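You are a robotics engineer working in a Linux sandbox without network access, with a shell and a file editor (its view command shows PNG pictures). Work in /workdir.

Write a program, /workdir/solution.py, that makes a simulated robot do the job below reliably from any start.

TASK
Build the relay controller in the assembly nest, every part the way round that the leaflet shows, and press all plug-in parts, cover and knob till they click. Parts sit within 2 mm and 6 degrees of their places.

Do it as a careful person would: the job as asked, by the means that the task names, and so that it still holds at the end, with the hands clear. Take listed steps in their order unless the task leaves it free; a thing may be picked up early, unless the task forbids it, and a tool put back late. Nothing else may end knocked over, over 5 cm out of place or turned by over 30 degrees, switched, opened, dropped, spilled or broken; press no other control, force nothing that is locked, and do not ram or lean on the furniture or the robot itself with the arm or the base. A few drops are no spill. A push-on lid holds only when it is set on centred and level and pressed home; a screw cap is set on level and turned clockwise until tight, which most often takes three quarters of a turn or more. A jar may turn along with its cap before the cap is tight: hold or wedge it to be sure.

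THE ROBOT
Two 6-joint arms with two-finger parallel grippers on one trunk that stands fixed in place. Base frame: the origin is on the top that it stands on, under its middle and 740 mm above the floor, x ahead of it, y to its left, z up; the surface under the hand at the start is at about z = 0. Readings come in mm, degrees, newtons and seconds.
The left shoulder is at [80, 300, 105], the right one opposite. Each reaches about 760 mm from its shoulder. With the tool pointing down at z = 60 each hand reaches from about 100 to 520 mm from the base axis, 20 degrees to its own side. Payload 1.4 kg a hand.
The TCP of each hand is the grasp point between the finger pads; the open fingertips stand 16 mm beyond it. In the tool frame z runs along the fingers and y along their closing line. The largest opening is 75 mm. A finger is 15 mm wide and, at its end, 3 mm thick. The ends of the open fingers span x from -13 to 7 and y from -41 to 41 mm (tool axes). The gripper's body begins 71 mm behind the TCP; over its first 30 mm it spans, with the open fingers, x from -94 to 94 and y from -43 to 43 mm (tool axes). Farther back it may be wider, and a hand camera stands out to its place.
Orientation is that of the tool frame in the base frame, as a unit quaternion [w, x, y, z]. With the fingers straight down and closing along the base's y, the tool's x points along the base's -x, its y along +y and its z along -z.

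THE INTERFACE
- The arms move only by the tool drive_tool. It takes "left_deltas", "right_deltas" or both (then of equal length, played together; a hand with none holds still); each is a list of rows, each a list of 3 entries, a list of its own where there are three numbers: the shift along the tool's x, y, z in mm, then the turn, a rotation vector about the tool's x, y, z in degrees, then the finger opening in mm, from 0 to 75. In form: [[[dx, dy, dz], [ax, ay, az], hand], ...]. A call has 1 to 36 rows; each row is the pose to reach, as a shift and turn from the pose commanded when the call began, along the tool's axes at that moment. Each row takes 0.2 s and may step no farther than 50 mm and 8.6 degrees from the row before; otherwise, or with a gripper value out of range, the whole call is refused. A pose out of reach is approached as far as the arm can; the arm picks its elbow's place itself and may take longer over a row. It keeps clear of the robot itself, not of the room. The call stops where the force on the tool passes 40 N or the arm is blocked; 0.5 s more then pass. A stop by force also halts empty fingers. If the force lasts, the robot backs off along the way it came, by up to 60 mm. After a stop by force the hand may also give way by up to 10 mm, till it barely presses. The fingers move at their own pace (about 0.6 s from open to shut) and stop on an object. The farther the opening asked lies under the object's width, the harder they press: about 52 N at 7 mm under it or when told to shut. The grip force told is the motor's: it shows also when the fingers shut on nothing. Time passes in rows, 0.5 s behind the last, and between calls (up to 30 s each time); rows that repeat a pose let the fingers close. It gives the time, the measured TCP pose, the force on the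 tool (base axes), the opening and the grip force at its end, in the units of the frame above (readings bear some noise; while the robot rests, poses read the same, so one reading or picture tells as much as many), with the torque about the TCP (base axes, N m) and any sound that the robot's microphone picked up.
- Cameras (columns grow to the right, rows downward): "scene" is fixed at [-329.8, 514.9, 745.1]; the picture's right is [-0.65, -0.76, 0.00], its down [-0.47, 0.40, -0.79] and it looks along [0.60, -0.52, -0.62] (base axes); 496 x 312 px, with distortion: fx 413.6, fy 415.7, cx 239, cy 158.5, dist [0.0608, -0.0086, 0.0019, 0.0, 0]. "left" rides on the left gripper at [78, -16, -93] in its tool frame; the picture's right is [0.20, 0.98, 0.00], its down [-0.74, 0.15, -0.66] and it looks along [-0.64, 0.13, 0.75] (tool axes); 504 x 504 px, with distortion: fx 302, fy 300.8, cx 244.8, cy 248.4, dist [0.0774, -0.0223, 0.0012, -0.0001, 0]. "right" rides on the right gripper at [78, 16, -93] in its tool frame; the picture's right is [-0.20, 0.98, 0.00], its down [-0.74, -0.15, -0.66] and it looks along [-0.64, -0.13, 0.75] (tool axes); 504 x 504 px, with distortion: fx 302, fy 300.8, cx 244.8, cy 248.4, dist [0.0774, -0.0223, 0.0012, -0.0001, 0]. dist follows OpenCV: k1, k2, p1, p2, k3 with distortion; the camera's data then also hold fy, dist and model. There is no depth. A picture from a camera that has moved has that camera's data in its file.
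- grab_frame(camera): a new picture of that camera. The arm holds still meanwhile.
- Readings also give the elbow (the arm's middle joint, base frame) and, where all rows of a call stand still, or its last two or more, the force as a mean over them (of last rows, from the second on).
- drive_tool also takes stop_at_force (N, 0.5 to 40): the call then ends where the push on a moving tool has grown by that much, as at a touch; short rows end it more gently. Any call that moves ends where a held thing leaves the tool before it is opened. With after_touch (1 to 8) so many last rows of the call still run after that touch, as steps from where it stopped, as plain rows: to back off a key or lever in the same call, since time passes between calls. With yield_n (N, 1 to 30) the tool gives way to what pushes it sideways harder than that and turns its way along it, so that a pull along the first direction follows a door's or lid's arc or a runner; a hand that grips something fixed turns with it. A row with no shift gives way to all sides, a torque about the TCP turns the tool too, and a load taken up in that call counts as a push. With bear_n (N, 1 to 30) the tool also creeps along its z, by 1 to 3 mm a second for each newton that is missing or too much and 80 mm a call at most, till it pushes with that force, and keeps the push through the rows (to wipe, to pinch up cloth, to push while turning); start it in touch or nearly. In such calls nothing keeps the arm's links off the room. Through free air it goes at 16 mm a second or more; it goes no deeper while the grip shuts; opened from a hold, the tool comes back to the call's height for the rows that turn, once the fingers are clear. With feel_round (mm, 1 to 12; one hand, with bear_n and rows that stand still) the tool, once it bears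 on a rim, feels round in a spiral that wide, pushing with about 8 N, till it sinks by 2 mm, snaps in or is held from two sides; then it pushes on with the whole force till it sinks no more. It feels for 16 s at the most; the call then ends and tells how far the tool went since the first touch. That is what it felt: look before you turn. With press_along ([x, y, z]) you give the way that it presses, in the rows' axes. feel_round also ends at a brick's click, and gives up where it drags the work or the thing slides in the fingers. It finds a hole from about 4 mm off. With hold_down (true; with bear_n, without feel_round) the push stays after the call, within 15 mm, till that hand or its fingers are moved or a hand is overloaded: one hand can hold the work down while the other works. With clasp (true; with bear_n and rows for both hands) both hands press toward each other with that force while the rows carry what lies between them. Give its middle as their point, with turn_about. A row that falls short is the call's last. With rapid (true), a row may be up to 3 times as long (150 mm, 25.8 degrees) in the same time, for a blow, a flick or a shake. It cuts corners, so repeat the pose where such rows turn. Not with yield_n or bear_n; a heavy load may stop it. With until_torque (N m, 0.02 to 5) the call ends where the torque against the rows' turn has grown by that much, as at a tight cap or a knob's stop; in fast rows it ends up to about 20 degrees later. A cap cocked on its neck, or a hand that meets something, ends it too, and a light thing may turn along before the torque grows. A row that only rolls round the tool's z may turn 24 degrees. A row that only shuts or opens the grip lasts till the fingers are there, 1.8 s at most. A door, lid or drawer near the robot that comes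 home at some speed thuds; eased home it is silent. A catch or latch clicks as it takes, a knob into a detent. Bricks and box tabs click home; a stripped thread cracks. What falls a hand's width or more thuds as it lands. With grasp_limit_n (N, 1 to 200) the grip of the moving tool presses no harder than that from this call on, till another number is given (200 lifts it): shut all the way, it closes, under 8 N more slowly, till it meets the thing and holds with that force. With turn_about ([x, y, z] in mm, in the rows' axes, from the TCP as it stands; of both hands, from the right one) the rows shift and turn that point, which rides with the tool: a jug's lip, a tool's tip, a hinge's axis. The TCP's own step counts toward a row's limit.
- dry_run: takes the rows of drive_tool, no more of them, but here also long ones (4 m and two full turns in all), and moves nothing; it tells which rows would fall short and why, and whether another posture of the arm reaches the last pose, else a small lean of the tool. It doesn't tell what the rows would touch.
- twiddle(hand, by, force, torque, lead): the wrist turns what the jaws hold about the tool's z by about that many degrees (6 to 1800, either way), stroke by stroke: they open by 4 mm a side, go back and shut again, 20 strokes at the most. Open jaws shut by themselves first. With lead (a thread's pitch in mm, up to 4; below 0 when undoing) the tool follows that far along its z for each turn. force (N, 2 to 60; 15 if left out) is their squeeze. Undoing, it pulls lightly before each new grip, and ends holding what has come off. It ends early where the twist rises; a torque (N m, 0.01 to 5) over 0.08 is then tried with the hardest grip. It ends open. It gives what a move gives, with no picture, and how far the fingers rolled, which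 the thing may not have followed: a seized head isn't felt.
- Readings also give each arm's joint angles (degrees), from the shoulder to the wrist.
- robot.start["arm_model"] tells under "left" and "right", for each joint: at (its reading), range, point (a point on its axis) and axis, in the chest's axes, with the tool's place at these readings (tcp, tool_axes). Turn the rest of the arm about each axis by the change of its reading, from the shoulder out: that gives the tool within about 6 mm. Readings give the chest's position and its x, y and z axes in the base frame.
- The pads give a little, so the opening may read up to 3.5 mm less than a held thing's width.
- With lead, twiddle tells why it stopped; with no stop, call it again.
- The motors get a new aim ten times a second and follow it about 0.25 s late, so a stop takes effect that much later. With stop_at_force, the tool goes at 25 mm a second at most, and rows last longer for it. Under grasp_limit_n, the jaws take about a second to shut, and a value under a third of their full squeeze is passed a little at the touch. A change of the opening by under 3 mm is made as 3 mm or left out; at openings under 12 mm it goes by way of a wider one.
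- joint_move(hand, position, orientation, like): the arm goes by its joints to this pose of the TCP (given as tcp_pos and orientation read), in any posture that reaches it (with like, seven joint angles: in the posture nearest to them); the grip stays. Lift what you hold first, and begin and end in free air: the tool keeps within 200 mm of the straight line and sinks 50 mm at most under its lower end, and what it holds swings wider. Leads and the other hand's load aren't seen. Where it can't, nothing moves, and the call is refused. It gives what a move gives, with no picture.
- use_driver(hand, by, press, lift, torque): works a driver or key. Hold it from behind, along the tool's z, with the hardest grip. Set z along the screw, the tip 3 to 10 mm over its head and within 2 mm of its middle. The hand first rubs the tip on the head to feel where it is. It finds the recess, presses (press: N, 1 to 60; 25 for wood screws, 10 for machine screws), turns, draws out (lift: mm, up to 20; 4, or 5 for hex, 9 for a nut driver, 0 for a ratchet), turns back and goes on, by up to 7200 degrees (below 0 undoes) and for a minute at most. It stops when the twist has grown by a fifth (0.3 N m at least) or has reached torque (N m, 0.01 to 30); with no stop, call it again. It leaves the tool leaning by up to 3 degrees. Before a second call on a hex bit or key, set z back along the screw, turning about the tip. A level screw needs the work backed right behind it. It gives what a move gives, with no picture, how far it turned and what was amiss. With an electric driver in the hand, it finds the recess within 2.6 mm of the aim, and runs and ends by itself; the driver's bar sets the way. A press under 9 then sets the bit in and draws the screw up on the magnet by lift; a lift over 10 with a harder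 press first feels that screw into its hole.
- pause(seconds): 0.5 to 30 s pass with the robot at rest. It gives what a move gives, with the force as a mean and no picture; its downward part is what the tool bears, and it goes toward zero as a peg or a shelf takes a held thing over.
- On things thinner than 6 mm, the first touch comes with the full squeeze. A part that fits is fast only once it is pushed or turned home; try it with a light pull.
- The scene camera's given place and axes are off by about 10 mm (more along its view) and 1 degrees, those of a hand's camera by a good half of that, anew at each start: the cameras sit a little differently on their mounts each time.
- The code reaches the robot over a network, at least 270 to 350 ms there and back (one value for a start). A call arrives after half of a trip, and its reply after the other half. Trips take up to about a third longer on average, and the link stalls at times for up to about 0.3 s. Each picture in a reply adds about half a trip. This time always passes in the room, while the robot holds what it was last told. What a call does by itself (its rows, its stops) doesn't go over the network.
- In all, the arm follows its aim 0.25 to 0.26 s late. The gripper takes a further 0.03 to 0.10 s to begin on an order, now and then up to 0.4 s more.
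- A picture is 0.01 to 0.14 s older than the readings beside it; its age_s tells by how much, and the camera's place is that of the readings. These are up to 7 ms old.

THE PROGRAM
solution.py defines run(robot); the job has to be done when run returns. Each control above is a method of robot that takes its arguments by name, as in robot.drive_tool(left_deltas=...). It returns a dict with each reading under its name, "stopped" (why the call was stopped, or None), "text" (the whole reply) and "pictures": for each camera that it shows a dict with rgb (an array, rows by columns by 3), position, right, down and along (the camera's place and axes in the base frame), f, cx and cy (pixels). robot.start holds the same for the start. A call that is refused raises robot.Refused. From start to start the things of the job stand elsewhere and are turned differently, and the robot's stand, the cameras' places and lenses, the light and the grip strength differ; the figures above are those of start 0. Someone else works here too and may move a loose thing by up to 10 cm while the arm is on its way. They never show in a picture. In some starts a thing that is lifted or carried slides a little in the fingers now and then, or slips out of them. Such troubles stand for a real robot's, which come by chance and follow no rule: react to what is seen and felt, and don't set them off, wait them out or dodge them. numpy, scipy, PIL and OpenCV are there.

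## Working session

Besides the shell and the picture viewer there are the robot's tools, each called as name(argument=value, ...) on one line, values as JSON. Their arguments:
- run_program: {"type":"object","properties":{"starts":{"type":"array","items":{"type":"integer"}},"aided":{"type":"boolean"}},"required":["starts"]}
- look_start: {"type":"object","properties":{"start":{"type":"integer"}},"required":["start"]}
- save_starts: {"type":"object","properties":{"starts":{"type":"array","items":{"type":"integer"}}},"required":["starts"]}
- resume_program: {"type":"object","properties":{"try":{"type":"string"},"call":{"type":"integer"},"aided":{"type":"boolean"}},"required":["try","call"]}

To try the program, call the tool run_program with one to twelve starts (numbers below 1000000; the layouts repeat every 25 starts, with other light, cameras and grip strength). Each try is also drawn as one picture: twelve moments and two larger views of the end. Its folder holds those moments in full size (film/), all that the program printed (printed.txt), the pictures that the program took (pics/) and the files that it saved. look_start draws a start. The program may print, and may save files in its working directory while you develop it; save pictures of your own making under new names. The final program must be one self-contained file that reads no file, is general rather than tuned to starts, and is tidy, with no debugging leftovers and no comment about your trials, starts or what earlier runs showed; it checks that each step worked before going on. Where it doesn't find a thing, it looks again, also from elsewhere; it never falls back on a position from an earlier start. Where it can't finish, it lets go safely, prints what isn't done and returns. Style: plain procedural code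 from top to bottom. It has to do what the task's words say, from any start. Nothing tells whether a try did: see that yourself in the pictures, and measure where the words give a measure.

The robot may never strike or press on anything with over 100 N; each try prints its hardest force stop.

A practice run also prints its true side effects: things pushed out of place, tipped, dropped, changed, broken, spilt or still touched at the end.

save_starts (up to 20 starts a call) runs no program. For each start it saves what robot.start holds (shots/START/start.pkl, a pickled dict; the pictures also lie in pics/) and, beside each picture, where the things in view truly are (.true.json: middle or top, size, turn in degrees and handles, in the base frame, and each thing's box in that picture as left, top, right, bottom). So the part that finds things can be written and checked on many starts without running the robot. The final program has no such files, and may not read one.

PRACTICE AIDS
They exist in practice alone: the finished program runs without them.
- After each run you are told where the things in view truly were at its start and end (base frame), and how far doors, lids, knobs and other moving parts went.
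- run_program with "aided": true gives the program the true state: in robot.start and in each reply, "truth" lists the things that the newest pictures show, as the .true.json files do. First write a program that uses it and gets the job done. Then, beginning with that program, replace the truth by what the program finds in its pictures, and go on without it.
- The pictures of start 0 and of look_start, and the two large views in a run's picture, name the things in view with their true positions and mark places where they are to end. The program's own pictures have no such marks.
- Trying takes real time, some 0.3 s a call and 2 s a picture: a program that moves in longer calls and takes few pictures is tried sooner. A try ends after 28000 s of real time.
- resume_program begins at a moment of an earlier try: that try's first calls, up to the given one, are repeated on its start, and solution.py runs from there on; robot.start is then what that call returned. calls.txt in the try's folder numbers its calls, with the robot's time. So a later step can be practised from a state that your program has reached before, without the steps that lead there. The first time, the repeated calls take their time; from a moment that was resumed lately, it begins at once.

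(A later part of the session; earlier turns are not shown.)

```bash
cd /workdir; cat src/80_planning.py src/85_handling.py
```

```text
# ---------------------------------------------------------------- planning grasps
# A grasp is a dict: the tool's pose in the thing's frame, the width between the jaws, and a cost.

def pinches(aims, closing, width, angles, cost=0):
    """Grasps that put the pads on some points, close along x (0) or y (1) and lean by some angles from the top."""
    return [dict(tool=shift(*aim) @ yawed(90 - 90 * closing) @ pitched(angle) @ yawed(flip) @ DOWN @ shift(z=-11), width=width,
                 cost=cost + 0.3 * np.hypot(*aim[:2]) + 4 * any(aim[:2])) for aim in aims for angle in angles for flip in (0, 180)]


def toppler_grasps(kind):
    """Grasps of the top, with which the part can be built in, then of the middle and of the foot, then from top to foot."""
    half, top = SHAPES[kind]["half"], SHAPES[kind]["corners"][-1, 2]
    grasps = pinches([(x, 0, top - 3.5) for x in (0, -2.5, 2.5)], 1, 2 * half[1], range(-36, 37, 9))
    grasps += pinches([(0, 0, top - 1.5)], 1, 2 * half[1], range(-36, 37, 9), 10)
    grasps += pinches([(0, 0, top - 3.5)], 0, 2 * half[0], range(-36, 37, 9), 25)
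    grasps += [grasp for closing in (1, 0) for z, cost in [(top - 11, 0), (0.4 * top - 3.8, 3)]
               for grasp in pinches([(0, 0, z)], closing, 2 * half[closing], range(0, 360, 15), cost + 25 * (1 - closing))]
    return grasps + [dict(grasp, tool=shift(0, 10 if kind == "fuse" else 6.5, top / 2) @ hinge(0, np.pi / 2) @ grasp["tool"])
                     for grasp in pinches([(0, 0, 0)], 1, top, range(0, 360, 15), 80)]


LEANS = range(-60, 61, 10)
GRASPS = {kind: toppler_grasps(kind) for kind in TOPPLERS}
GRASPS.update(
    base=pinches([(x, 0, 7.5) for x in (0, -35, 35, -70, 70, -93, 93)], 1, 56, LEANS),
    board=pinches([(14.4, 0, 18)], 1, 27.4, LEANS) + pinches([(-88, 0, 11)], 1, 32, LEANS) + pinches([(88, 0, 11)], 1, 25, LEANS),
    cover=pinches([(x, 0, z) for x, z in ((0, 25), (-35, 25), (35, 25), (-64, 29), (64, 29), (-94, 8), (94, 8))], 1, 56, LEANS),
    display=pinches([(0, 0, 9.5)], 1, 44, LEANS) + pinches([(0, 0, 9.5), (0, -14, 9.5), (0, 14, 11)], 0, 40, LEANS, 10),
    knob=[dict(grasp, tool=yawed(yaw) @ grasp["tool"]) for yaw in range(0, 180, 20) for grasp in pinches([(0, 0, 10)], 1, 19.5, LEANS)])
HOVER = 32
KEEP_FREE = make_bulk([box(130, 50, (0, 50))], 500)


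def lean_of(T):
    """Degrees by which the tool leans from straight down."""
    return np.degrees(np.arccos(np.clip(-T[2, 2], -1, 1)))


def strain(hand, T, gap, table, ways):
    """How awkward it is for the tool to be at T and at some poses on its way there; None where it can't be."""
    if lean_of(T) > 66:
        return None
    postures = [joints_for(hand, P, 3) for P in [T] + ways]
    if any(q is None for q in postures):
        return None
    room = min(leeway(gripper_bulks(hand, P, gap), table, 4) for P in [T] + ways)
    links, gripper = link_bulks(true_chain(hand, postures[0])), gripper_bulks(hand, T, gap)
    if (room < 0.9 or leeway(links[2:], table) < 5 or leeway(gripper, table_of(links[:2])) < 8
            or leeway(gripper + links, table_of([(PILLARS[OTHER[hand]], np.eye(4))])) < 15):
        return None
    return 0.6 * lean_of(T) + 2 * max(0, 15 - min(map(spare, postures))) + 3 * (4 - room)


def ways_to_take(thing, T, hands=tuple(SIDE)):
    """The ways in which a thing at T can be taken, the best first: grasps with their hand and opening."""
    table, own = surroundings([thing]), table_of([(SHAPES[thing["kind"]]["bulk"], np.eye(4))])
    ways = []
    for grasp, hand in itertools.product(GRASPS[thing["kind"]], hands):
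        tool = T @ grasp["tool"]
        if lean_of(tool) > 66 or joints_for(hand, tool @ shift(z=-2), 2) is None:
            continue
        for back, extra in [(0, 13), (2, 13), (0, 7), (2, 7), (3.5, 10)]:
            local = grasp["tool"] @ shift(z=-back)
            if leeway(gripper_bulks(hand, T @ local, grasp["width"] + extra)[:4], table, 2) > 0.9:
                cost = strain(hand, T @ local, grasp["width"] + extra, table, [T @ local @ shift(z=-HOVER), raised(T @ local, 25)])
                if cost is not None and leeway(gripper_bulks(hand, local, grasp["width"] + 2), own) > 0.2:
                    ways.append(dict(grasp, tool=local, hand=hand, opening=grasp["width"] + extra,
                                     cost=grasp["cost"] + cost + 2 * back + 13 - extra + NOW["chance"].uniform(0, NOW["doubt"])))
                break
    return sorted(ways, key=lambda way: way["cost"])


def way_held(hand):
    thing = NOW["held"][hand]
    return dict(hand=hand, tool=inverse(thing["grip"]), width=thing["width"], cost=0, held=True)


def placing_strain(thing, way, T, height):
    """The strain of lowering a thing that is held in some way to T, from some height, and of letting go of it there."""
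    tool = T @ way["tool"]
    return strain(way["hand"], tool, way["width"] + 6, surroundings([thing]), [raised(tool, height), tool @ shift(z=-20)])


def seating_strain(thing, way, seat, height):
    """The strain of building a thing in, or None if it can't be built in as it is held."""
    tool, pads, lenient = seat @ way["tool"], moved(way["tool"], np.array([0, 0, 11])), "held" in way
    if lean_of(tool) > 38 + 8 * lenient or np.hypot(*pads[:2]) > 37 + 8 * lenient:
        return None
    table, gripper = surroundings([thing]), gripper_bulks(way["hand"], tool, way["width"] - 3)
    room, body_room = leeway(gripper[:4], table, 6), leeway(gripper[4:], table, 20)
    cost = placing_strain(thing, way, seat, height) if room > 1.8 - 0.8 * lenient and body_room > 8 - 5 * lenient else None
    sight = np.linspace(raised(seat, 8)[:, 3], (tool @ camera_seat(way["hand"]))[:, 3], 40)[3:]
    hidden = (table @ sight.T).max(1).min() < 2.5
    return cost if cost is None else cost + 8 * (6 - room) + 2 * (20 - body_room) + 15 * hidden


MEETING_PLACES = [(290, 0, 190), (240, 0, 220), (300, 70, 170), (300, -70, 170), (340, 0, 240)]


def meeting(thing, giving, taking):
    """Where a thing can pass from one hand to the other, or None."""
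    giver, taker = giving["hand"], taking["hand"]
    for back in (0, 12, HOVER):
        if leeway(gripper_bulks(taker, taking["tool"] @ shift(z=-back), taking["width"] + 10),
                  table_of(gripper_bulks(giver, giving["tool"], giving["width"])), 6) < (2.5 if "held" in giving else 4):
            return None
    options = []
    for place, stance in itertools.product(MEETING_PLACES, STANCES):
        T = pose(stance[:3, :3] @ taking["tool"][:3, :3].T, place)
        if lean_of(T @ giving["tool"]) < 105:
            postures = [unchain(giver, T @ giving["tool"]), unchain(taker, T @ taking["tool"])]
            if all(q is not None and spare(q) > 6 for q in postures):
                options.append((-min(25, *map(spare, postures)) + 0.01 * stride(postures[0], PARKINGS[0]), len(options), T))
    table = surroundings([thing], 20)
    for _, _, T in sorted(options)[:25]:
        postures = [(way["hand"], joints_for(way["hand"], T @ way["tool"] @ shift(z=-back), 4))
                    for way in (giving, taking) for back in (0, HOVER + 5)]
        if all(q is not None and arm_leeways(hand, q, table).min() > 20 for hand, q in postures):
            links = [link_bulks(true_chain(hand, q)) for hand, q in postures[::2]]
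            if min(leeway(links[k], table_of(arm_bulks(*postures[2 - 2 * k]))) for k in (0, 1)) > 25:
                return T
    return None


def plan_carry(thing, ways, seat, height):
    """One of some ways to hold a thing that gets it into its seat, and where and how to pass it on if that is needed."""
    direct = [(way["cost"] + 2 * cost, k, cost) for k, way in enumerate(ways)
              for cost in [seating_strain(thing, way, seat, height)] if cost is not None]
    _, best, least = min(direct, default=(0, None, np.inf))
    if thing["kind"] in TOPPLERS and not (direct and NOW["held"]) and least > 35:
        takers = [dict(grasp, hand=hand, opening=grasp["width"] + 10) for grasp in GRASPS[thing["kind"]][:72] for hand in SIDE]
        takers = [dict(way, cost=way["cost"] + cost + NOW["chance"].uniform(0, NOW["doubt"] / 2))
                  for way in takers for cost in [seating_strain(thing, way, seat, height)] if cost is not None and cost < least - 25]
        pairs = [(giving, taking) for giving in ways for taking in takers if giving["hand"] != taking["hand"] and giving["cost"] < 75]
        for giving, taking in sorted(pairs, key=lambda pair: pair[0]["cost"] + 2 * pair[1]["cost"])[:400]:
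            place = meeting(thing, giving, taking)
            if place is not None:
                return giving, place, taking
    return (ways[best], None, None) if direct else None


def free_places(thing, rest):
    """Poses in which a thing could rest on the mat, clear of the nest and of everything else; the handiest first."""
    shape, nest = SHAPES[thing["kind"]], NOW["things"]["nest"]["pose"]
    table = np.vstack([surroundings([thing], -100), table_of([(KEEP_FREE, nest)])])
    places = []
    for x, y, yaw in NOW["chance"].uniform((170, -450, 0), (560, 450, 360), (700, 3)):
        T = shift(x, y) @ yawed(yaw) @ shift(*-moved(rest, shape["middle"])[:2]) @ rest
        room = leeway([(shape["bulk"], T)], table, 50)
        if room > 14 and (np.abs(moved(inverse(nest), T[:3, 3])[:2]) < (450, 240)).all():
            places.append((abs(x - 330) + 0.5 * abs(y) - 6 * room, len(places), T))
    return [T for _, _, T in sorted(places)]


def plan_move(thing, ways, seat, height):
    """One of some ways to hold a thing and a free place to lay it: one from which it can go to its seat, if possible."""
    fallback, tested = None, 0
    for T in free_places(thing, min(RESTS[thing["kind"]], key=lambda rest: lean_of(rest @ ways[0]["tool"]) - 30 * (rest[2, 0] != 0))):
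        way = next((way for way in ways if placing_strain(thing, way, T, 25) is not None), None)
        if way:
            fallback, tested = fallback or (way, T), tested + 1
            if plan_carry(thing, ways_to_take(thing, T), seat, height):
                return way, T
        if tested > 12:
            break
    return fallback


def plan_release(thing, way):
    """The way that a thing is held in, and a free place to set it down with the tool upright, even if it topples there."""
    upright = DOWN @ inverse(way["tool"])
    lowest = min(-18, (upright @ SHAPES[thing["kind"]]["bulk"]["skin"])[2].min())
    places = free_places(thing, raised(upright, 1.5 - lowest))
    return next(((way, T) for T in places if placing_strain(thing, way, T, 25) is not None), None)


def top_of(thing):
    """The spot on a thing to press on."""
    shape, T = SHAPES[thing["kind"]], thing["pose"]
    spot = {"board": (14.4, 0, 26.3), "display": (0, 11, 20.3)}.get(thing["kind"])
    return moved(T, np.array(spot)) if spot else np.append(middle_of(thing)[:2], moved(T, shape["corners"])[:, 2].max())


def plan_touch(thing, spot, step, leans):
    """The best hand and tool pose that put the shut fingertips on a spot of a thing and can then go some step, or None."""
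    table, own = surroundings([thing]), table_of([(SHAPES[thing["kind"]]["bulk"], thing["pose"])])
    options = []
    for hand, lean, bearing, roll in itertools.product(SIDE, leans, (0, -20, 20, -50, 50, -90, 90, 180), range(0, 360, 30)):
        heading = np.degrees(np.arctan2(spot[1] - 300 * SIDE[hand], spot[0] - 60))
        T = shift(*spot) @ yawed(heading + bearing) @ pitched(-lean) @ yawed(roll) @ DOWN @ shift(z=-16)
        q = unchain(hand, T)
        if q is not None and spare(q) > -3:
            options.append((0.5 * lean + 2 * max(0, 15 - spare(q)) + NOW["chance"].uniform(0, 1 + NOW["doubt"]), hand, T))
    for _, hand, T in sorted(options, key=lambda option: option[0]):
        tools = [raised(T, 3), raised(T, 20), shift(*step) @ raised(T, 3)]
        postures = [joints_for(hand, tool, 1) for tool in tools]
        if (all(q is not None and arm_leeways(hand, q, table, 5, 0).min() > 3 for q in postures)
                and leeway(gripper_bulks(hand, raised(T, 7), 0), own) > 0):
            return hand, T
    return None


def plan_drag(thing):
    """A hand, a pose of its shut fingertips on a thing, and a step that drags the thing toward the open mat; or None."""
    bulk, T, table = SHAPES[thing["kind"]]["bulk"], thing["pose"], surroundings([thing], -100)
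    room, steps = leeways([(bulk, T)], table, 6), []
    for angle, length in itertools.product(np.radians(range(0, 360, 20)), (40, 75)):
        step = length * np.array([np.cos(angle), np.sin(angle), 0])
        if all((leeways([(bulk, shift(*step * part) @ T)], table, 6) > room - 1).all() for part in (0.25, 0.5, 0.75, 1)):
            reach = min(np.linalg.norm((middle_of(thing) + step)[:2] - (80, 300 * side)) for side in (-1, 1))
            steps.append((abs(reach - 350) - leeway([(bulk, shift(*step) @ T)], table, 70) + NOW["chance"].uniform(0, NOW["doubt"]), step))
    for _, step in sorted(steps, key=lambda option: option[0])[:8]:
        touch = plan_touch(thing, top_of(thing) - 3 * unit(step), step, (0, 15, 30, 42, 50, 56, 62, 68, 75))
        if touch:
            return *touch, step
    return None
# ---------------------------------------------------------------- handling

FINGERTIPS = np.array([(0, 0, 16.0)])


def follow_hands():
    for hand, thing in NOW["held"].items():
        thing["pose"] = tool_pose(hand) @ thing["grip"]


def sight(thing, picture, spread=(2.5, 2.5, 1.5, 1, 1, 2)):
    """A thing's pose as one picture shows it, and the share of its edges that were found."""
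    follow_hands()
    T, quality, _ = fit(views_of(thing["name"], [picture]), SHAPES[thing["kind"]], thing["pose"], spread, (7, 4, 2.5, 1.4, 0.8))
    return T, quality


def sight_held(hand, pictures=()):
    """Learns how a thing sits between the fingers, even if it has slid: from some pictures, or from a new one of that hand.

    Tells whether the thing was seen there.
    """
    firm = (2, 2, 2, 1, 1.5, 1) if pictures else (2, 0.6, 2, 0.7, 0.5, 0.7)
    pictures = pictures or [snap(hand)]
    thing, pads = held_by(hand), tool_pose(hand) @ shift(z=10)
    follow_hands()
    views, fits, stereo = views_of(thing["name"], pictures), [], len(pictures) > 1
    for attempt in range(13):
        slid = twist(NOW["chance"].normal(size=6) * (4, 0, 4, 0, 0.15, 0) * (attempt > 2))
        start = pads @ slid @ shift(z=-10) @ thing["first grip" if attempt % 3 == 2 else "grip"]
        T, quality, sightings = fit(views, SHAPES[thing["kind"]], start, (3, firm[1], 3, 2, 5, 2) if attempt else firm,
                                    (7, 4, 2.5, 1.4, 0.8), pads, (0.25, 2.5, 0.3))
        doubt = 1 + 0.12 * bool(attempt) + (apart(T, thing["pose"])[1] / (40 if stereo else 10)) ** 2
        fits.append((sum(s["found"] - 0.3 * s["sought"] for s in sightings) / doubt, T, quality, sightings))
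        if attempt and fits[0][2] > 0.66:
            break
    _, T, quality, sightings = max(fits, key=lambda result: result[0])
    say("   held q %.2f" % quality, [round(float(s["found"] / s["sought"]), 2) for s in sightings], np.round(untwist(inverse(pads) @ T @ inverse(thing["pose"]) @ pads) * [1, 1, 1, 57, 57, 57], 1), len(fits))
    if quality > 0.3:
        thing.update(pose=T, grip=inverse(tool_pose(hand)) @ T)
    return quality > 0.3


def check_held(hand, pictures=()):
    if not sight_held(hand, pictures):
        raise Trouble(f"the {NOW['held'][hand]['name']} doesn't sit between the fingers as it should")


def held_by(hand):
    """The thing that a hand holds. If it has slipped out, it is thought to lie below the hand."""
    thing = NOW["held"][hand]
    if NOW["gap"][hand] < 0.5 * thing["width"]:
        T, table = tool_pose(hand) @ thing["grip"], surroundings()
        del NOW["held"][hand]
        if T[2, 2] < 0.9:
            T = shift(*T[:3, 3]) @ RESTS[thing["kind"]][0]
        while leeway([(SHAPES[thing["kind"]]["bulk"], T)], table) > 0.5:
            T = raised(T, -1)
        record(thing["name"], T)
        raise Trouble(f"the {thing['name']} slipped out of the fingers")
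    return thing


def reach(hand, T, opening=None):
    """Goes through free air to a tool pose."""
    q = joints_for(hand, T, 0)
    if q is None:
        raise Trouble(f"the {hand} arm can't reach that far")
    if stride(q, NOW["joints"][hand]) > 40:
        travel(hand, q, opening)
    else:
        glide(hand, T, opening=opening)


def close_on(thing, way):
    """Brings the open fingers round a thing, by sight, and closes them; gives its pose in the tool frame."""
    hand, T = way["hand"], thing["pose"]
    for _ in range(3):
        reach(hand, T @ way["tool"] @ shift(z=-HOVER), way["opening"])
        T, quality = sight(thing, snap(hand), (4, 4, 4, 0.7, 0.7, 0.7) if "grip" in thing else (2.5, 2.5, 1, 0.7, 0.7, 1.5))
        off = untwist(inverse(tool_pose(hand) @ shift(z=HOVER)) @ T @ way["tool"])
        say("   hover q %.2f" % quality, np.round(off * [1, 1, 1, 57, 57, 57], 1))
        if quality < 0.4:
            raise Trouble(f"the {thing['name']} isn't where it was")
        if np.linalg.norm(off[:2]) < 7:
            break
    tool = T @ way["tool"]
    settle(hand, tool @ shift(z=-19), FINGERTIPS, 1.8, tool[:3, 2])
    for short in (0, 3.5):
        glide(hand, tool @ shift(z=-short), 7)
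        if 2 < apart(tool @ shift(z=-short), tool_pose(hand))[0] < 6:
            glide(hand, tool @ shift(z=-short))
        off = untwist(inverse(tool) @ tool_pose(hand))
        if off[2] < -6 or abs(off[0]) > 4.5:
            break
        set_jaws(hand, 0, grasp_limit_n=45)
        say("   closed", np.round(off * [1, 1, 1, 57, 57, 57], 1), NOW["gap"][hand], way["width"])
        if -4 < NOW["gap"][hand] - way["width"] < 1:
            return shift(-off[0], 0, -off[2]) @ inverse(way["tool"])
        if "grip" not in thing:
            break
        set_jaws(hand, way["opening"])
    draw_back(hand, way["opening"], HOVER)
    raise Trouble(f"the fingers missed the {thing['name']}")


def draw_back(hand, opening, distance):
    set_jaws(hand, opening)
    glide(hand, tool_pose(hand) @ shift(z=-distance))


def take(thing, way):
    """Picks a thing up."""
    hand = way["hand"]
    grip = close_on(thing, way)
    NOW["held"][hand] = record(thing["name"], thing["pose"])
    NOW["held"][hand].update({"grip": grip, "first grip": grip, "width": way["width"]})
    glide(hand, raised(tool_pose(hand), 25))
    check_held(hand)


def pass_on(giver, place, taking):
    """Passes the held thing to the other hand."""
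    thing = held_by(giver)
    reach(giver, place @ inverse(thing["grip"]))
    check_held(giver)
    grip = close_on(thing, taking)
    opening = thing["width"] + 12
    thing.update({"grip": grip, "first grip": grip, "width": taking["width"]})
    NOW["held"] = {taking["hand"]: thing}
    draw_back(giver, opening, HOVER)
    check_held(taking["hand"])


def let_go(hand, T):
    """Opens the fingers and draws them back; the thing is thought to stay at T."""
    thing = NOW["held"].pop(hand)
    placed = record(thing["name"], T)
    draw_back(hand, thing["width"] + 7, 20)
    return placed


def lay_down(hand, T):
    reach(hand, raised(T, 25) @ inverse(held_by(hand)["grip"]))
    sight_held(hand)
    glide(hand, raised(T, -1) @ inverse(held_by(hand)["grip"]), 6)
    let_go(hand, T)


def drag(thing, hand, T, step):
    """Presses on a thing with the shut fingertips and pulls it along."""
    reach(hand, raised(T, 20), 0)
    seen, quality = sight(thing, snap(hand))
    if quality < 0.3:
        raise Trouble(f"the {thing['name']} isn't where it was")
    T = shift(*(seen - thing["pose"])[:3] @ np.append(SHAPES[thing["kind"]]["middle"], 1)) @ T
    settle(hand, raised(T, 9), FINGERTIPS, 2)
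    glide(hand, T, 4)
    rows = line_rows(hand, shift(*step) @ tool_pose(hand), 5)
    rows = [(rows[0], force) for force in (2, 4, 6, 8)] + [(q, 8) for q in rows] + [(rows[-1], force) for force in (8, 5, 2, 0)]
    send({hand: [q + force * bend(hand, q, FINGERTIPS[0]) for q, force in rows]})
    record(thing["name"], shift(*0.85 * step) @ thing["pose"])
    glide(hand, tool_pose(hand) @ shift(z=-20) @ shift(*inverse(T)[:3, 2] * 15))
```

```bash
cd /workdir; cat src/90_job.py; cat exp/full.py; cat dev/brief.sh dev/w.sh
```

```text
# ---------------------------------------------------------------- the job

# For each part: its seat in the nest's frame; the heights above the seat at which it is lined up, the last one a little
# above where it would be stopped if it missed; and the height below which it must have found its way in.
SEATS = {"base": (shift(z=8), (18, 10.5), 5),
         "board": (shift(z=14), (19, 10.5), 5),
         "yellow relay": (shift(RELAY_XS[0], 0, 16), (16, 9), 5),
         "teal relay": (shift(RELAY_XS[1], 0, 16), (16, 9), 5),
         "second yellow relay": (shift(RELAY_XS[2], 0, 16), (16, 9), 5),
         "fuse": (shift(FUSE_X, 0, 16.3), (16, 9), 4.8),
         "display": (shift(48, 0, 29.5), (17, 9.5), 5.3),
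         "cover": (shift(z=16.7), (58, 22, 14), 5),
         "knob": (shift(48, -12, 56), (17, 10), 5.5),
         "orange plug": (shift(88, 0, 23.8), (18, 11), 6.7),
         "green plug": (shift(-88, 0, 23.8) @ yawed(180), (18, 11), 6.7)}
LAID_IN = ("base", "board")
ATTEMPTS = 10
PECKS = 10
SPOTS = np.mgrid[-10:11, -10:11].reshape(2, -1).T * 0.35


def is_built(name):
    return name in NOW["things"] and NOW["things"][name]["built"]


def seat_of(name):
    """Where a part belongs, going by the part that takes it if that is built in."""
    holder = "base" if name in ("base", "board", "cover") else "board"
    if name == holder or not is_built(holder):
        return NOW["things"]["nest"]["pose"] @ SEATS[name][0]
    return NOW["things"][holder]["pose"] @ inverse(SEATS[holder][0]) @ SEATS[name][0]


def register(name, pictures):
    """Fits the assembly and the held part to some pictures at once; gives the share of the held part's edges that were found.

    Unknown are five twists about the named part's seat: of each arm, of the housing in the nest, of the board in the
    housing, and of the part in the fingers.
    """
    things, seat, holder = NOW["things"], twist(untwist(seat_of(name))), next(iter(NOW["held"]), None)
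    housing = [part for part in ("base", "cover") if is_built(part)]
    bodies = [(["nest"], (0, 0, 0, 0, 0), (0.3, 0.7, 0.1)), (housing, (0, 0, 1, 0, 0), (0.3, 0.7, 0.1)),
              ([part for part in PARTS if is_built(part) and part not in housing], (0, 0, 1, 1, 0), (0.2, 0.7, 0.1)),
              ([name] * bool(holder), (holder == "left", holder == "right", 0, 0, 1), (0.2, 1.2 if name in LARGE else 2.5, 0.2))]
    bodies = [(names, np.array(signs), play, joined([(SHAPES[kind_of(each)], inverse(things[names[0]]["pose"]) @ things[each]["pose"])
                                                     for each in names])) for names, signs, play in bodies if names]
    unsure = [min(1, 0.15 + 0.5 * (hand == holder) + stride(NOW["joints"][hand], NOW["registered"].get(hand, 0)) / 100) for hand in SIDE]
    pads = adjoint(inverse(seat) @ tool_pose(holder or "left") @ shift(z=10))
    state, offsets = np.zeros(30), {}
    for width in (7, 4, 2.5, 1.4, 0.8):
        slide = np.diag(variances([0.4, 0.4, 0.02, 0.02, 0.02, 0.12])) * (1 if width < 3 else 0.02)
        doubts = block_diag(*[np.diag(variances([2.5, 2.5, 2, 0.5, 0.5, 0.6])) * share ** 2 for share in unsure], slide, slide,
                            pads @ np.diag(variances([2, 1, 2, 1, 1.5, 1])) @ pads.T)
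        follow_hands()
        terms = []
        for picture, (names, signs, play, shape) in itertools.product(pictures, bodies):
            view, before = (picture["hand"], names[0]), offsets.get((picture["hand"], names[0]), np.zeros(6))
            term = edge_term(views_of(names, [picture])[0], shape, seat @ twist(before), inverse(seat) @ things[names[0]]["pose"],
                             width, play, signs - np.eye(5)[list(SIDE).index(picture["hand"])])
            terms += [dict(term, view=view, before=before)] if term else []
        step = best_step(terms, np.linalg.inv(doubts), state, width)
        state, offsets = state + step, {term["view"]: term["offset"] for term in terms}
        for k, hand in enumerate(SIDE):
            learnt = NOW["learnt"][hand]
            learnt[STAND] = untwist(seat @ twist(step[6 * k:][:6]) @ inverse(seat) @ twist(learnt[STAND]))
        for names, signs, _, _ in bodies:
            for each in names:
                things[each]["pose"] = seat @ twist(signs @ step.reshape(5, 6)) @ inverse(seat) @ things[each]["pose"]
        if holder:
            things[name]["grip"] = inverse(tool_pose(holder)) @ things[name]["pose"]
    NOW["registered"] = {picture["hand"]: picture["joints"] for picture in pictures}
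    sightings = [sighting_of(term) for term in terms]
    fixed = [s for s in sightings if not holder or s["view"][1] != name]
    say("   reg", " ".join("%s.%s %d/%d" % (s["view"][0][0], s["view"][1][:5], s["found"], s["sought"]) for s in sightings), *[np.round(v, 1) for v in state.reshape(5, 6)[:, :3]])
    if share_found(fixed) < 0.35 or sum(s["found"] for s in fixed) < 50:
        raise Trouble(f"the seat of the {name} isn't where it was")
    return share_found([s for s in sightings if holder and s["view"][1] == name])


def post_watch(hand, name):
    """Puts the free hand's camera where it sees a part's seat from the side, as one camera can't judge depth."""
    seat, grip = seat_of(name), NOW["held"][hand]["grip"]
    postures = [NOW["joints"][hand], joints_for(hand, seat @ inverse(grip), -2)]
    own = unit((seat @ inverse(grip) @ camera_seat(hand) - seat)[:3, 3])

    def dislike(toward):
        return 500 / np.linalg.norm(np.cross(toward, own)) + 300 * abs(toward @ seat[:3, 0]) + 400 * abs(toward[2] - 0.55)

    avoid = [bulk for q in postures if q is not None for bulk in arm_bulks(hand, q)]
    go_to_one(viewpoints([OTHER[hand]], seat[:3, 3], 190, dislike, avoid), 0)


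def watch(hand, name):
    """Learns from both cameras where the held part is; gives how far the corners of its underside are from their places."""
    held_by(hand)
    pictures = [snap(hand), snap(OTHER[hand])]
    if register(name, pictures) < 0.6:
        check_held(hand, pictures)
        register(name, pictures)
    thing, seat = NOW["held"][hand], seat_of(name)
    say("   watch", np.round(untwist(inverse(seat) @ thing["pose"]) * [1, 1, 1, 57, 57, 57], 1))
    underside = SHAPES[thing["kind"]]["corners"][::2] * (name != "knob")
    return moved(inverse(seat) @ thing["pose"], underside) - underside


def ways_to_hold(thing):
    return [way_held(hand) for hand in NOW["held"]] or ways_to_take(thing, thing["pose"])


def put_aside(thing):
    """Lays a part on a free place, from which it can be built in; if the fingers can't get round it, drags it a little."""
    name, ways = thing["name"], ways_to_hold(thing)[:12]
    move = ways and plan_move(thing, ways, seat_of(name), SEATS[name][1][0])
    if not move and NOW["held"]:
        move = plan_release(thing, ways[0])
    pull = not move and not NOW["held"] and plan_drag(thing)
    say("move", name, move and (move[0]["hand"], move[0].get("cost"), move[1][:3, 3]), pull and (pull[0], lean_of(pull[1]), pull[2]))
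    if pull:
        drag(thing, *pull)
    elif move:
        if not NOW["held"]:
            take(thing, move[0])
        lay_down(move[0]["hand"], move[1])
    else:
        raise Trouble(f"the {name} can't be moved")


def clear_nest():
    """Moves the parts that lie on the nest or against it."""
    nest = NOW["things"]["nest"]
    for _ in range(6):
        picture = look_at(middle_of(nest), 260)
        refresh(picture)
        gather(PARTS, [picture])
        zone = table_of([(KEEP_FREE, nest["pose"])])

        def in_the_way(name):
            return leeway([(SHAPES[kind_of(name)]["bulk"], NOW["things"][name]["pose"])], zone) < 0

        names = [name for name in PARTS[1:] if name in NOW["things"] and in_the_way(name)]
        if not names:
            return
        for name in NOW["chance"].permutation(names).tolist() if NOW["doubt"] else names:
            thing = locate(name)
            if in_the_way(name):
                put_aside(thing)
    raise Trouble("the nest can't be cleared")


def fetch(name):
    """Gets a part into a hand that can build it in, by way of the other hand or of another place if need be; gives that hand."""
    for _ in range(10):
        thing = NOW["things"][name] if NOW["held"] else locate(name)
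        way, place, taking = plan_carry(thing, ways_to_hold(thing), seat_of(name), SEATS[name][1][0]) or (None, None, None)
        say("carry", name, way and (way["hand"], round(way["cost"])), taking and round(taking["cost"]))
        if way is None:
            put_aside(thing)
        elif not NOW["held"]:
            mark("plan " + name)
            take(thing, way)
        elif taking:
            pass_on(way["hand"], place, taking)
        else:
            return way["hand"]
    raise Trouble(f"the {name} can't be brought to its seat")


def likeliest_spot(missed):
    """Where beside its seat a part will most likely go in, if it didn't at some spots."""
    def nearness(spots):
        return np.exp(-((SPOTS[:, None] - np.reshape(spots, (-1, 2))) ** 2).sum(2) / 1.3)

    odds = np.exp(-np.linalg.norm(SPOTS / 0.55, axis=1)) * (1 - 0.8 * nearness(missed)).prod(1)
    return SPOTS[(nearness(SPOTS) @ odds).argmax()]


def insert(hand, name):
    """Sets the held part down on its seat, here and there till it sinks in; then presses it home and lets go of it."""
    thing, (_, heights, entered) = held_by(hand), SEATS[name]
    underside, missed = SHAPES[thing["kind"]]["corners"][::2], []

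    def tool_at(*offset):
        return seat_of(name) @ shift(*offset) @ inverse(thing["grip"])

    reach(hand, tool_at(0, 0, heights[0]))
    post_watch(hand, name)
    for peck in range(PECKS):
        spot = likeliest_spot(missed)
        for height in heights[-1 if peck else 0:]:
            watch(hand, name)
            settle(hand, tool_at(*spot, height), moved(thing["grip"], underside), 0.9 if height == heights[-1] else 2.5)
        say("aim", spot)
        mark("lined " + name)
        glide(hand, tool_at(*spot, -1.5), 3)
        off = watch(hand, name)
        missed.append(off[:, :2].mean(0))
        hopeful = np.linalg.norm(off[:, :2].mean(0) - spot) < 1.5 or peck % 3 == 2
        for forces in [[8]] if name in LAID_IN else [[22], [28, 32]]:
            if not NOW["clicks"] and (hopeful or off[:, 2].max() < entered):
                push(hand, moved(thing["grip"], np.zeros(3)), forces)
                off, hopeful = off if NOW["clicks"] else watch(hand, name), False
        if NOW["clicks"] or np.abs(off[:, :2]).max() < 3 and off[:, 2].max() < (3 if name in LAID_IN else entered - 1):
            say("final", name, watch(hand, name).mean(0))
            mark("final " + name)
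            let_go(hand, seat_of(name))["built"] = True
            return
        glide(hand, raised(tool_pose(hand), heights[-1] + 1 - off[:, 2].max()), 4)
    glide(hand, raised(tool_pose(hand), heights[0] - heights[-1]))
    raise Trouble(f"the {name} doesn't go in")


def press_home(name):
    """Presses on a part in its seat with the shut fingertips."""
    thing = NOW["things"][name]
    touch = plan_touch(thing, top_of(thing), (0, 0, 0), (0, 12, 24))
    if touch is None:
        raise Trouble(f"the {name} can't be pressed")
    hand, T = touch
    reach(hand, raised(T, 20), 0)
    register(name, [snap(hand)])
    settle(hand, raised(T, 8), FINGERTIPS, 1.5)
    glide(hand, T, 4)
    push(hand, FINGERTIPS[0], [22, 28, 32])
    glide(hand, raised(T, 20))


def build_in(name):
    """Gets a part into its seat; tells whether it is now built in for good. One that won't click is taken out next time."""
    if not is_built(name):
        if name == "base":
            clear_nest()
        hand = fetch(name)
        mark("held " + name)
        NOW["clicks"] = 0
        insert(hand, name)
    if name in LAID_IN:
        return True
    for _ in range(2):
        if not NOW["clicks"]:
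            press_home(name)
    NOW["things"][name]["built"] = NOW["clicks"] > 0
    return NOW["clicks"] > 0


def free_hands():
    """Lays aside what is still held."""
    for hand in list(NOW["held"]):
        set_jaws(hand, 0)
        put_aside(held_by(hand))


def assemble(name):
    """Builds one part in, again and again if need be, and less and less in the same way; tells whether it worked."""
    for attempt in range(ATTEMPTS):
        try:
            NOW["doubt"] = min(12 * attempt, 40)
            calibrate()
            free_hands()
            if build_in(name):
                mark("built " + name)
                return True
        except (Trouble, NOW["robot"].Refused) as trouble:
            say("TROUBLE", trouble)
            mark("trouble " + name)
    return False


def withdraw():
    """Lets go of what is still held, and takes both hands clear of the work."""
    for _ in range(4):
        try:
            free_hands()
            for hand in SIDE:
                if not go_to_one([(hand, q) for q in PARKINGS]):
                    glide(hand, raised(tool_pose(hand), 30))
                    raise NoWay(f"there is no clear way for the {hand} arm")
            return
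        except (Trouble, NOW["robot"].Refused) as trouble:
            print(f"Withdrawing: {trouble}")


def run(robot):
    begin(robot)
    left = list(PARTS)
    if survey():
        while left and assemble(left[0]):
            left.pop(0)
    withdraw()
    print("Not built in: " + ", ".join(left) if left else "The relay controller is built.")
class Capped(BaseException): pass
_send=send
def send(*a,**k):
    if NOW['reply']['t']>CAP: raise Capped()
    return _send(*a,**k)
CAP=1800
_run=run
def run(robot):
    try: _run(Logged(robot))
    except Capped: say('CAPPED')
    except Exception: say(_tb.format_exc())
    mark('end')
#!/bin/bash
# brief.sh run [start] : key lines of the logs
for d in /workdir/runs/$(printf %03d $1)_start${2:-*}; do echo "== $d"; python3 - $d <<'P'
import sys,re
out=[];pecks=0;pushes=0
for l in open(sys.argv[1]+'/dbg.txt'):
    l=re.sub(r' +',' ',l.strip()); w=l.split(' ',2)
    if len(w)<3 or not w[0].isdigit(): out.append('\n'+l[:150]); continue
    t=w[2]
    if t.startswith('## lined'): pecks+=1
    elif t.startswith('push 22') or t.startswith('push 8'): pushes+=1
    elif t.startswith('## built'): out.append('=> %s @%s/%ss pecks %d pushes %d\n'%(t[9:].split(' real')[0],w[0],w[1],pecks,pushes)); pecks=pushes=0
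    elif t.startswith('move'): out.append('[%s %s]'%(w[0],'drag' if '(' in t and t.split('(')[0].rstrip().endswith(('[]','None')) else 'move '+' '.join(t.split('(')[0].split()[1:])))
    elif re.match('TROUBLE|stopped|LEFT|CAPPED|REFUSED|Traceback',t): out.append('{%s %s}'%(w[0],t.split(';')[0].replace('TROUBLE ','')[:90]))
    elif t.startswith('heard'): out.append(t[6:])
    elif 'blank' in t: out.append('blank')
print(' '+' '.join(out),'(pecks %d)'%pecks if pecks else '')
P
done
#!/bin/bash
# w.sh run start from to [pattern]
awk -v a=$3 -v b=$4 '$1>=a && $1<=b' /workdir/runs/$(printf %03d $1)_start$2/dbg.txt | grep -E "${5:-watch|push|stopped|heard|TROUBLE|lined}" | sed 's/  */ /g; s/real.*//; s/; the commanded.*//; s/np.float64//g; s/\[ /[/g' | cut -c1-150
```

```bash
cd /workdir; cat src/30_shapes.py src/35_bulk.py
```

```text
# ---------------------------------------------------------------- shapes
# A shape is a set of coloured convex solids with its origin in the middle of its underside.
# Parts share the nest's axes: x along it, away from the yellow mark, and y away from its label.

COLOURS = {"mat": (135, 180, 172), "pale": (205, 205, 205), "dark": (45, 48, 55), "yellow": (230, 198, 55),
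           "orange": (205, 120, 42), "red": (200, 55, 50), "teal": (45, 164, 170), "green": (65, 170, 104),
           "pcb": (40, 105, 85), "blue": (25, 70, 130), "pink": (240, 178, 196),
           "hole": (5, 5, 5), "steel": (180, 185, 188), "digits": (60, 58, 62), "grey": (70, 78, 88)}
PAINTS = list(COLOURS)
PALETTE = np.array(list(COLOURS.values()), float)


def box(x, y, z):
    """Corners of a box; each extent is a pair, or one number for as much to both sides of zero."""
    return list(itertools.product(*[(-e, e) if np.isscalar(e) else e for e in (x, y, z)]))


def span(middle, half):
    return middle - half, middle + half


def drum(x, y, radius, z, sides=20):
    angles = np.arange(sides) * 2 * np.pi / sides
    return [(x + radius * np.cos(a), y + radius * np.sin(a), height) for a in angles for height in z]


def patch(x, y, z):
    return box(x, y, (z - 0.1, z + 0.05))


def pin(half, y, top, tip=(1, 0.4, 1.5)):
    return box(half, y, (tip[2], top + 0.1)) + box(half - tip[0], (y[0] + tip[1], y[1] - tip[1]), (0, 0))


def ring(x, half_x, half_y, profile):
    """Four bars round a rectangle; the profile gives (distance in from the outside, height)."""
    return [bar for s in (-1, 1) for bar in (
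        [(x + s * (half_x - d), y, z) for y in (-half_y, half_y) for d, z in profile],
        [(x + u, s * (half_y - d), z) for u in (-half_x, half_x) for d, z in profile])]


def nest_solids():
    stop = [(0, 8), (7.4, 8), (7.4, 15.3), (2.45, 15.3), (0, 12.8)]
    solids = [(box(124.7, 44.8, (7.9, 8)), "pale"), (patch((-123, -113), 8, 8), "yellow")]
    solids += [([(sx * x, sy * (28.6 + d), z) for x in (62, 110) for d, z in stop], "dark")
               for sx in (-1, 1) for sy in (-1, 1)]
    return solids + [([(sx * (102.6 + d), y, z) for y in ys for d, z in stop], "dark")
                     for sx, ys in ((1, (-28.6, 28.6)), (-1, (10, 28.6)), (-1, (-28.6, -10)))]


def base_solids():
    bars = [box(102, 28, (0, 2))] + ring(0, 102, 28, [(0, 0), (5, 0), (5, 8.7), (0, 8.7)])
    bars += ring(0, 99.1, 25.1, [(0, 8.7), (0, 12.45), (2.1, 14), (2.1, 8.7)])
    bars += [box(span(x, 4), 23.1, (1, 6)) for x in (-74, -25, 25, 74)]
    bars += [drum(x, -16, 2, (1, 9.6), 8) + [(x, -16, 12)] for x in (-74, 74)]
    return [(bar, "grey") for bar in bars] + [(box((-110.7, -102), 7.7, (0.3, 5.4)), "yellow")]


def board_solids():
    solids = [(box(96, 22, (1.5, 1.6)), "blue"), (box(span(-88, 6), 16, (1.6, 18)), "green"),
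              (box(span(88, 6), 12.5, (1.6, 18)), "orange"), (box(span(14.4, 10.8), 13.7, (1.6, 26.3)), "dark")]
    solids += [(box(span(x, 3.5), 15, (1.6, 22)), "dark") for x in (34, 62)]
    rim = [(0, 8), (2.2, 8), (2.2, 9.1), (0.3, 11.3), (0, 11.3)]
    for x, half_x, half_y, slot, ys in [(x, 9.1, 17.2, 4, (-10, 3, 10)) for x in RELAY_XS] + [(FUSE_X, 7.3, 18.8, 3, (-10, 10))]:
        solids += [(bar, "dark") for bar in [box(span(x, half_x), half_y, (1.6, 8))] + ring(x, half_x, half_y, rim)]
        solids += [(patch(span(x, slot), span(y, 1.2), 8), "hole") for y in ys]
    return solids


def cover_solids():
    solids = [(box(102, 28, (0, 13.75)), "pale"), (box(73, 28, (0, 38.3)), "pale"), (patch((-66, 22), 22, 38.3), "blue"),
              (patch((30.3, 66.2), (0.6, 20.6), 38.3), "dark"), (drum(48, -12, 5.3, (38.2, 38.35), 16), "dark")]
    solids += [(patch(x, 17.3, 13.75), "dark") for x in ((80.6, 95.2), (-95.2, -80.6))]
    return solids + [(box(span(-62.8 + 6 * k, 1), 28.05, (16.8, 29.7)), "dark") for k in range(9)]


def relay_solids(paint):
    return ([(box(6.1, 14.3, (6.1, 29.8)), paint), (patch(6.05, (-13.6, -8.4), 29.8), "pale")]
            + [(pin(3.5, span(y, 0.75), 6), "steel") for y in (-10, 3, 10)])


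def fuse_solids():
    return [(box(4.7, 16, (5.7, 27)), "red")] + [(pin(3, span(y, 0.5), 5.7), "steel") for y in (-10, 10)]


def plug_solids(paint, half, prongs, poles):
    solids = [(box(6.4, half, (8.2, 27)), paint)] + [(pin(3, y, 8.2, (0.6, 0.6, 1.2)), paint) for y in prongs]
    for y in (np.arange(poles) - (poles - 1) / 2) * 7.6:
        solids += [(box((6.3, 6.45), span(y, 2.5), (15.4, 20)), "hole"), (drum(0, y, 2.6, (26.9, 27.1), 10), "steel")]
    return solids


def display_solids():
    return [(box(20, 22, (8, 9.6)), "pcb"), (box(15.8, (3, 18.8), (9.6, 20.3)), "steel"), (patch(15.6, (3.2, 18.6), 20.3), "digits"),
            (box(6, (-18, -6), (9.6, 15.2)), "steel"), (drum(0, -12, 2.8, (15.2, 35), 12), "steel"),
            (box(span(-14, 0.5), 12, (0, 8)), "dark"), (box(span(14, 0.5), 12, (0, 8)), "dark")]


def finger_solids(gap):
    sections = [[(x, gap / 2 + y, z) for x in (back, 6.7 - 0.5 * (z == 16)) for y in (inner, outer)]
                for z, back, inner, outer in FINGER]
    return [([(x, s * y, z) for x, y, z in a + b], "dark") for a, b in zip(sections, sections[1:]) for s in (-1, 1)]


def hull(points):
    """The planes and the edges of the convex solid round some points."""
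    shell = ConvexHull(points)
    planes, face = np.unique(np.round(shell.equations, 5) + 0.0, axis=0, return_inverse=True)
    edges = {tuple(sorted(np.delete(corners, k))) for i, corners in enumerate(shell.simplices) for k in range(3)
             if face[i] != face[shell.neighbors[i, k]]}
    return planes, shell.points[np.array(sorted(edges))]


def make_bulk(clouds, step=12.0, padding=0.0):
    """Tables for keeping some convex clouds of points clear of others, by padding at least."""
    clouds = [np.array(cloud, float) for cloud in clouds]
    corners, skin = np.vstack(clouds), []
    for shell in map(ConvexHull, clouds):
        for triangle in shell.points[shell.simplices]:
            count = int(np.ptp(triangle, axis=0).max() / step * 1.5) + 1
            i, j = np.tril_indices(count + 1)
            skin.append(np.column_stack([count - i, i - j, j]) / count @ triangle)
    skin = np.vstack(skin)
    skin = np.vstack([corners, skin[np.unique(np.round(skin / step), axis=0, return_index=True)[1]]])
    middle = (corners.min(0) + corners.max(0)) / 2
    return dict(clouds=clouds, planes=np.array([np.resize(hull(cloud)[0], (12, 4)) for cloud in clouds]) - (0, 0, 0, padding),
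                skin=np.vstack([skin.T, np.ones(len(skin))]), middle=np.append(middle, 1), padding=padding,
                radius=np.linalg.norm(corners - middle, axis=1).max() + padding)


def make_shape(solids, step, body=None, bulk=None):
    """Tables for drawing a shape, for finding it in pictures and for keeping clear of it.

    body is the box that its outline follows; bulk are simpler solids to keep clear of.
    """
    corners = np.vstack([points for points, _ in solids])
    body = corners if body is None else np.array(body, float)
    low, high = body.min(0), body.max(0)
    hulls = [hull(np.array(points, float)) for points, _ in solids]
    shape = dict(planes=np.array([np.vstack([planes] + [(0, 0, 0, -1)] * (24 - len(planes))) for planes, _ in hulls]),
                 paint=np.array([PAINTS.index(paint) for _, paint in solids]), middle=(low + high) / 2, half=(high - low) / 2,
                 corners=np.array(box(*zip(corners.min(0), corners.max(0)))), radius=np.linalg.norm(high - low) / 2)
    shape["bulk"] = make_bulk([shape["corners"]] if bulk is None else bulk, 12 * step)
    dots = []
    for a, b in np.vstack([edges for _, edges in hulls]):
        length = np.linalg.norm(b - a)
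        count = max(1, int(length / step))
        along = (np.arange(count)[:, None] + 0.5) / count
        dots.append(np.hstack([a + (b - a) * along, np.tile((b - a) / length, (count, 1)), np.minimum(along, 1 - along) * length]))
    shape["dots"] = np.vstack(dots)
    return shape


def joined(members):
    """One shape, for fitting only, of several (shape, pose)."""
    dots = [np.hstack([moved(T, shape["dots"][:, :3]), shape["dots"][:, 3:6] @ T[:3, :3].T, shape["dots"][:, 6:]]) for shape, T in members]
    return dict(planes=np.vstack([shape["planes"] @ inverse(T) for shape, T in members]), dots=np.vstack(dots),
                paint=np.concatenate([shape["paint"] for shape, _ in members]), middle=np.zeros(3))


# Finger sections in the tool frame: z, x of the sloping back, and y of the inner and outer face.
FINGER = [(16, -4.4, 0.1, 2.4), (14, -6, 0, 3.1), (0, -18.6, 0.1, 5.5), (-11.5, -28.9, 0.8, 7.6),
          (-30, -45.6, 1.9, 15.4), (-50, -68, 3.1, 23.8), (-62, -94, 4.5, 25)]
RELAY_XS, FUSE_X = (-59, -41, -23), -6.5
LEAFLET = [(x, y, z) for x in (-210, 210) for y, z in ((-96.5, 0), (38, 265), (40, 264), (-94.5, 0))]

SHAPES = {
    "nest": make_shape(nest_solids(), 1.2, box(124.7, 44.8, (0, 8)), [box(124.7, 44.8, (0, 8))] + [s for s, _ in nest_solids()[2:]]),
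    "base": make_shape(base_solids(), 1.2, box(102, 28, (0, 10))),
    "board": make_shape(board_solids(), 0.8, box(96, 22, (0, 10)), [box(96, 22, (0, 1.6))] + [s for s, _ in board_solids()[1:6]]
                        + [box((-68, 1), 18.8, (0, 11.3))]),
    "cover": make_shape(cover_solids(), 1.0, None, [s for s, _ in cover_solids()[:2]]),
    "yellow relay": make_shape(relay_solids("yellow"), 0.5, box(6.25, 14.5, (6, 30))),
    "teal relay": make_shape(relay_solids("teal"), 0.5, box(6.25, 14.5, (6, 30))),
    "fuse": make_shape(fuse_solids(), 0.5, box(4.7, 16, (5.7, 27))),
    "orange plug": make_shape(plug_solids("orange", 12, [(-10, -3.7), (-0.6, 9.8)], 3), 0.5),
    "green plug": make_shape(plug_solids("green", 15.5, [(-13.3, -6.9), (-3.9, 13.4)], 4), 0.5),
    "display": make_shape(display_solids(), 0.5, box(20, 22, (8, 12)), [box(20, 22, (0, 9.6)), box(15.8, (3, 18.8), (9, 20.3)),
                                                                        box(3, span(-12, 3), (9, 35))]),
    "knob": make_shape([(drum(0, 0, 9.65, (0, 15.7)), "dark"), (drum(0, 0, 7.75, (15.6, 15.8)), "pale")], 0.5),
    "tray": make_shape([(box(88, 56, (0, 14)), "pale"), (patch(85, 53, 14), "pink")], 2.0),
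    "bin": make_shape([(box(75, 55, (0, 60)), "dark")], 2.0),
    "leaflet": make_shape([(LEAFLET, "pale")], 3.0, None, [LEAFLET + box(210, (0, 96.5), (0, 0))]),
}
PALM = make_shape([(box((-94, 7), 41, (-84, -64)), "dark"), (drum(-44, 0, 31, (-170, -84), 10), "dark")], 20)
FINGER_SHAPES = {}


def finger_shape(gap):
    gap = -1.4 if gap < 0.5 else round(gap * 4) / 4
    if gap not in FINGER_SHAPES:
        shape = make_shape(finger_solids(gap), 0.7, None, [box(1, 1, 1)])
        shape["dots"] = shape["dots"][(shape["dots"][:, 2] > -46) & (shape["dots"][:, 0] > -42)]
        FINGER_SHAPES[gap] = shape
    return FINGER_SHAPES[gap]
# ---------------------------------------------------------------- keeping clear
# What moves is a list of (bulk, pose). What it must keep clear of is a table of planes, 12 for each convex solid.

LINKS = [(frame, make_bulk([cloud], 45, 8)) for frame, cloud in [
    (0, box(40, 40, (-90, 35))), (1, box(33, 40, (-33, 297))), (2, box(33, 38, 33) + box((-90, -30), 33, (30, 70))),
    (2, box((-90, -30), 36, (30, 275))), (3, box((-98, 35), 33, (20, 105))), (4, box(32, 32, (-30, 60)))]]
FIXTURES = make_bulk([box((14, 86), span(300 * side, 100), (0, 22)) for side in (-1, 1)]
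                     + [drum(0, 0, 54, (0, 75), 10), drum(0, 0, 34, (0, 900), 8)], 200, 3)
PILLARS = {hand: make_bulk([drum(60, 300 * side, 60, (0, 420), 10)], 200) for hand, side in SIDE.items()}
FLOOR = make_bulk([box(2000, 2000, (-100, 0))], 4000)
WALL = make_bulk([box(2000, (100, 200), 2000)], 4000)
MARK = make_bulk([box((-125, -111), 10, (7, 9))])
RAIL = make_bulk([box((-94, 7), 43, (-84, -64)), box((-80, 2), 43, (-102, -84))], 18, 3)
MOTOR = make_bulk([drum(-44, 0, 31, (-170, -100), 10)], 25, 4)
LENS = make_bulk([box(12, 12, (-28, 2))], 10, 3)
STALK = make_bulk([box((-16, 78), 6, (-122, -104))], 15, 3)


def finger_bulks(side):
    sections = [[(x, side * y, z) for x in (back, 6.7) for y in (inner, outer)] for z, back, inner, outer in FINGER + [(-74, -94, 4.5, 25)]]
    clouds = [a + b for a, b in zip(sections, sections[1:])]
    return make_bulk(clouds[:3], 4), make_bulk([clouds[3], clouds[4], clouds[5] + clouds[6]], 12, 1)


FINGERS = [(bulk, side) for side in (-1, 1) for bulk in finger_bulks(side)]


def link_bulks(frames):
    return [(bulk, frames[frame]) for frame, bulk in LINKS]


def gripper_bulks(hand, T, gap):
    """The four pieces of the fingers, then the rest of a gripper whose tool is at T."""
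    return ([(bulk, T @ shift(y=side * gap / 2)) for bulk, side in FINGERS]
            + [(RAIL, T), (MOTOR, T), (LENS, T @ camera_seat(hand)), (STALK, T @ shift(y=-10 * SIDE[hand]))])


def held_bulks(hand, T):
    thing = NOW["held"].get(hand)
    return [(SHAPES[thing["kind"]]["bulk"], T @ thing["grip"])] if thing else []


def arm_bulks(hand, q, gap=None):
    frames = true_chain(hand, q)
    return gripper_bulks(hand, frames[-1], NOW["gap"][hand] if gap is None else gap) + held_bulks(hand, frames[-1]) + link_bulks(frames)


def table_of(placed):
    return np.vstack([bulk["planes"] @ inverse(T) for bulk, T in placed])


def surroundings(skip=(), floor=0):
    """The table of the mat, the robot's fixed parts, the wall behind the leaflet and all things at rest but those to skip."""
    things = [t for t in NOW["things"].values() if not any(t is other for other in [*skip, *NOW["held"].values()])]
    return table_of([(FLOOR, shift(z=floor)), (FIXTURES, np.eye(4))] + [(SHAPES[t["kind"]]["bulk"], t["pose"]) for t in things]
                    + [(WALL, t["pose"]) for t in things if t["kind"] == "leaflet"])


def leeways(movers, table, most=30.0):
    """For each solid of a table, about how near the movers come to it, up to most."""
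    gaps = np.full(len(table), float(most))
    for bulk, T in movers:
        near = np.flatnonzero((table @ (T @ bulk["middle"])).max(1) < bulk["radius"] + most)
        if len(near):
            gaps[near] = np.minimum(gaps[near], (table[near] @ T @ bulk["skin"]).max(1).min(1) - bulk["padding"])
    return gaps


def leeway(movers, table, most=30.0):
    return leeways(movers, table, most).min()


def arm_leeways(hand, q, table, most=30.0, gap=None):
    """leeways() of a whole arm, with those of its hand from its own shoulder and upper arm at the end."""
    movers = arm_bulks(hand, q, gap)
    return np.append(leeways(movers[:-6] + movers[-4:], table, most), leeways(movers[:-6], table_of(movers[-6:-4]), most))
```

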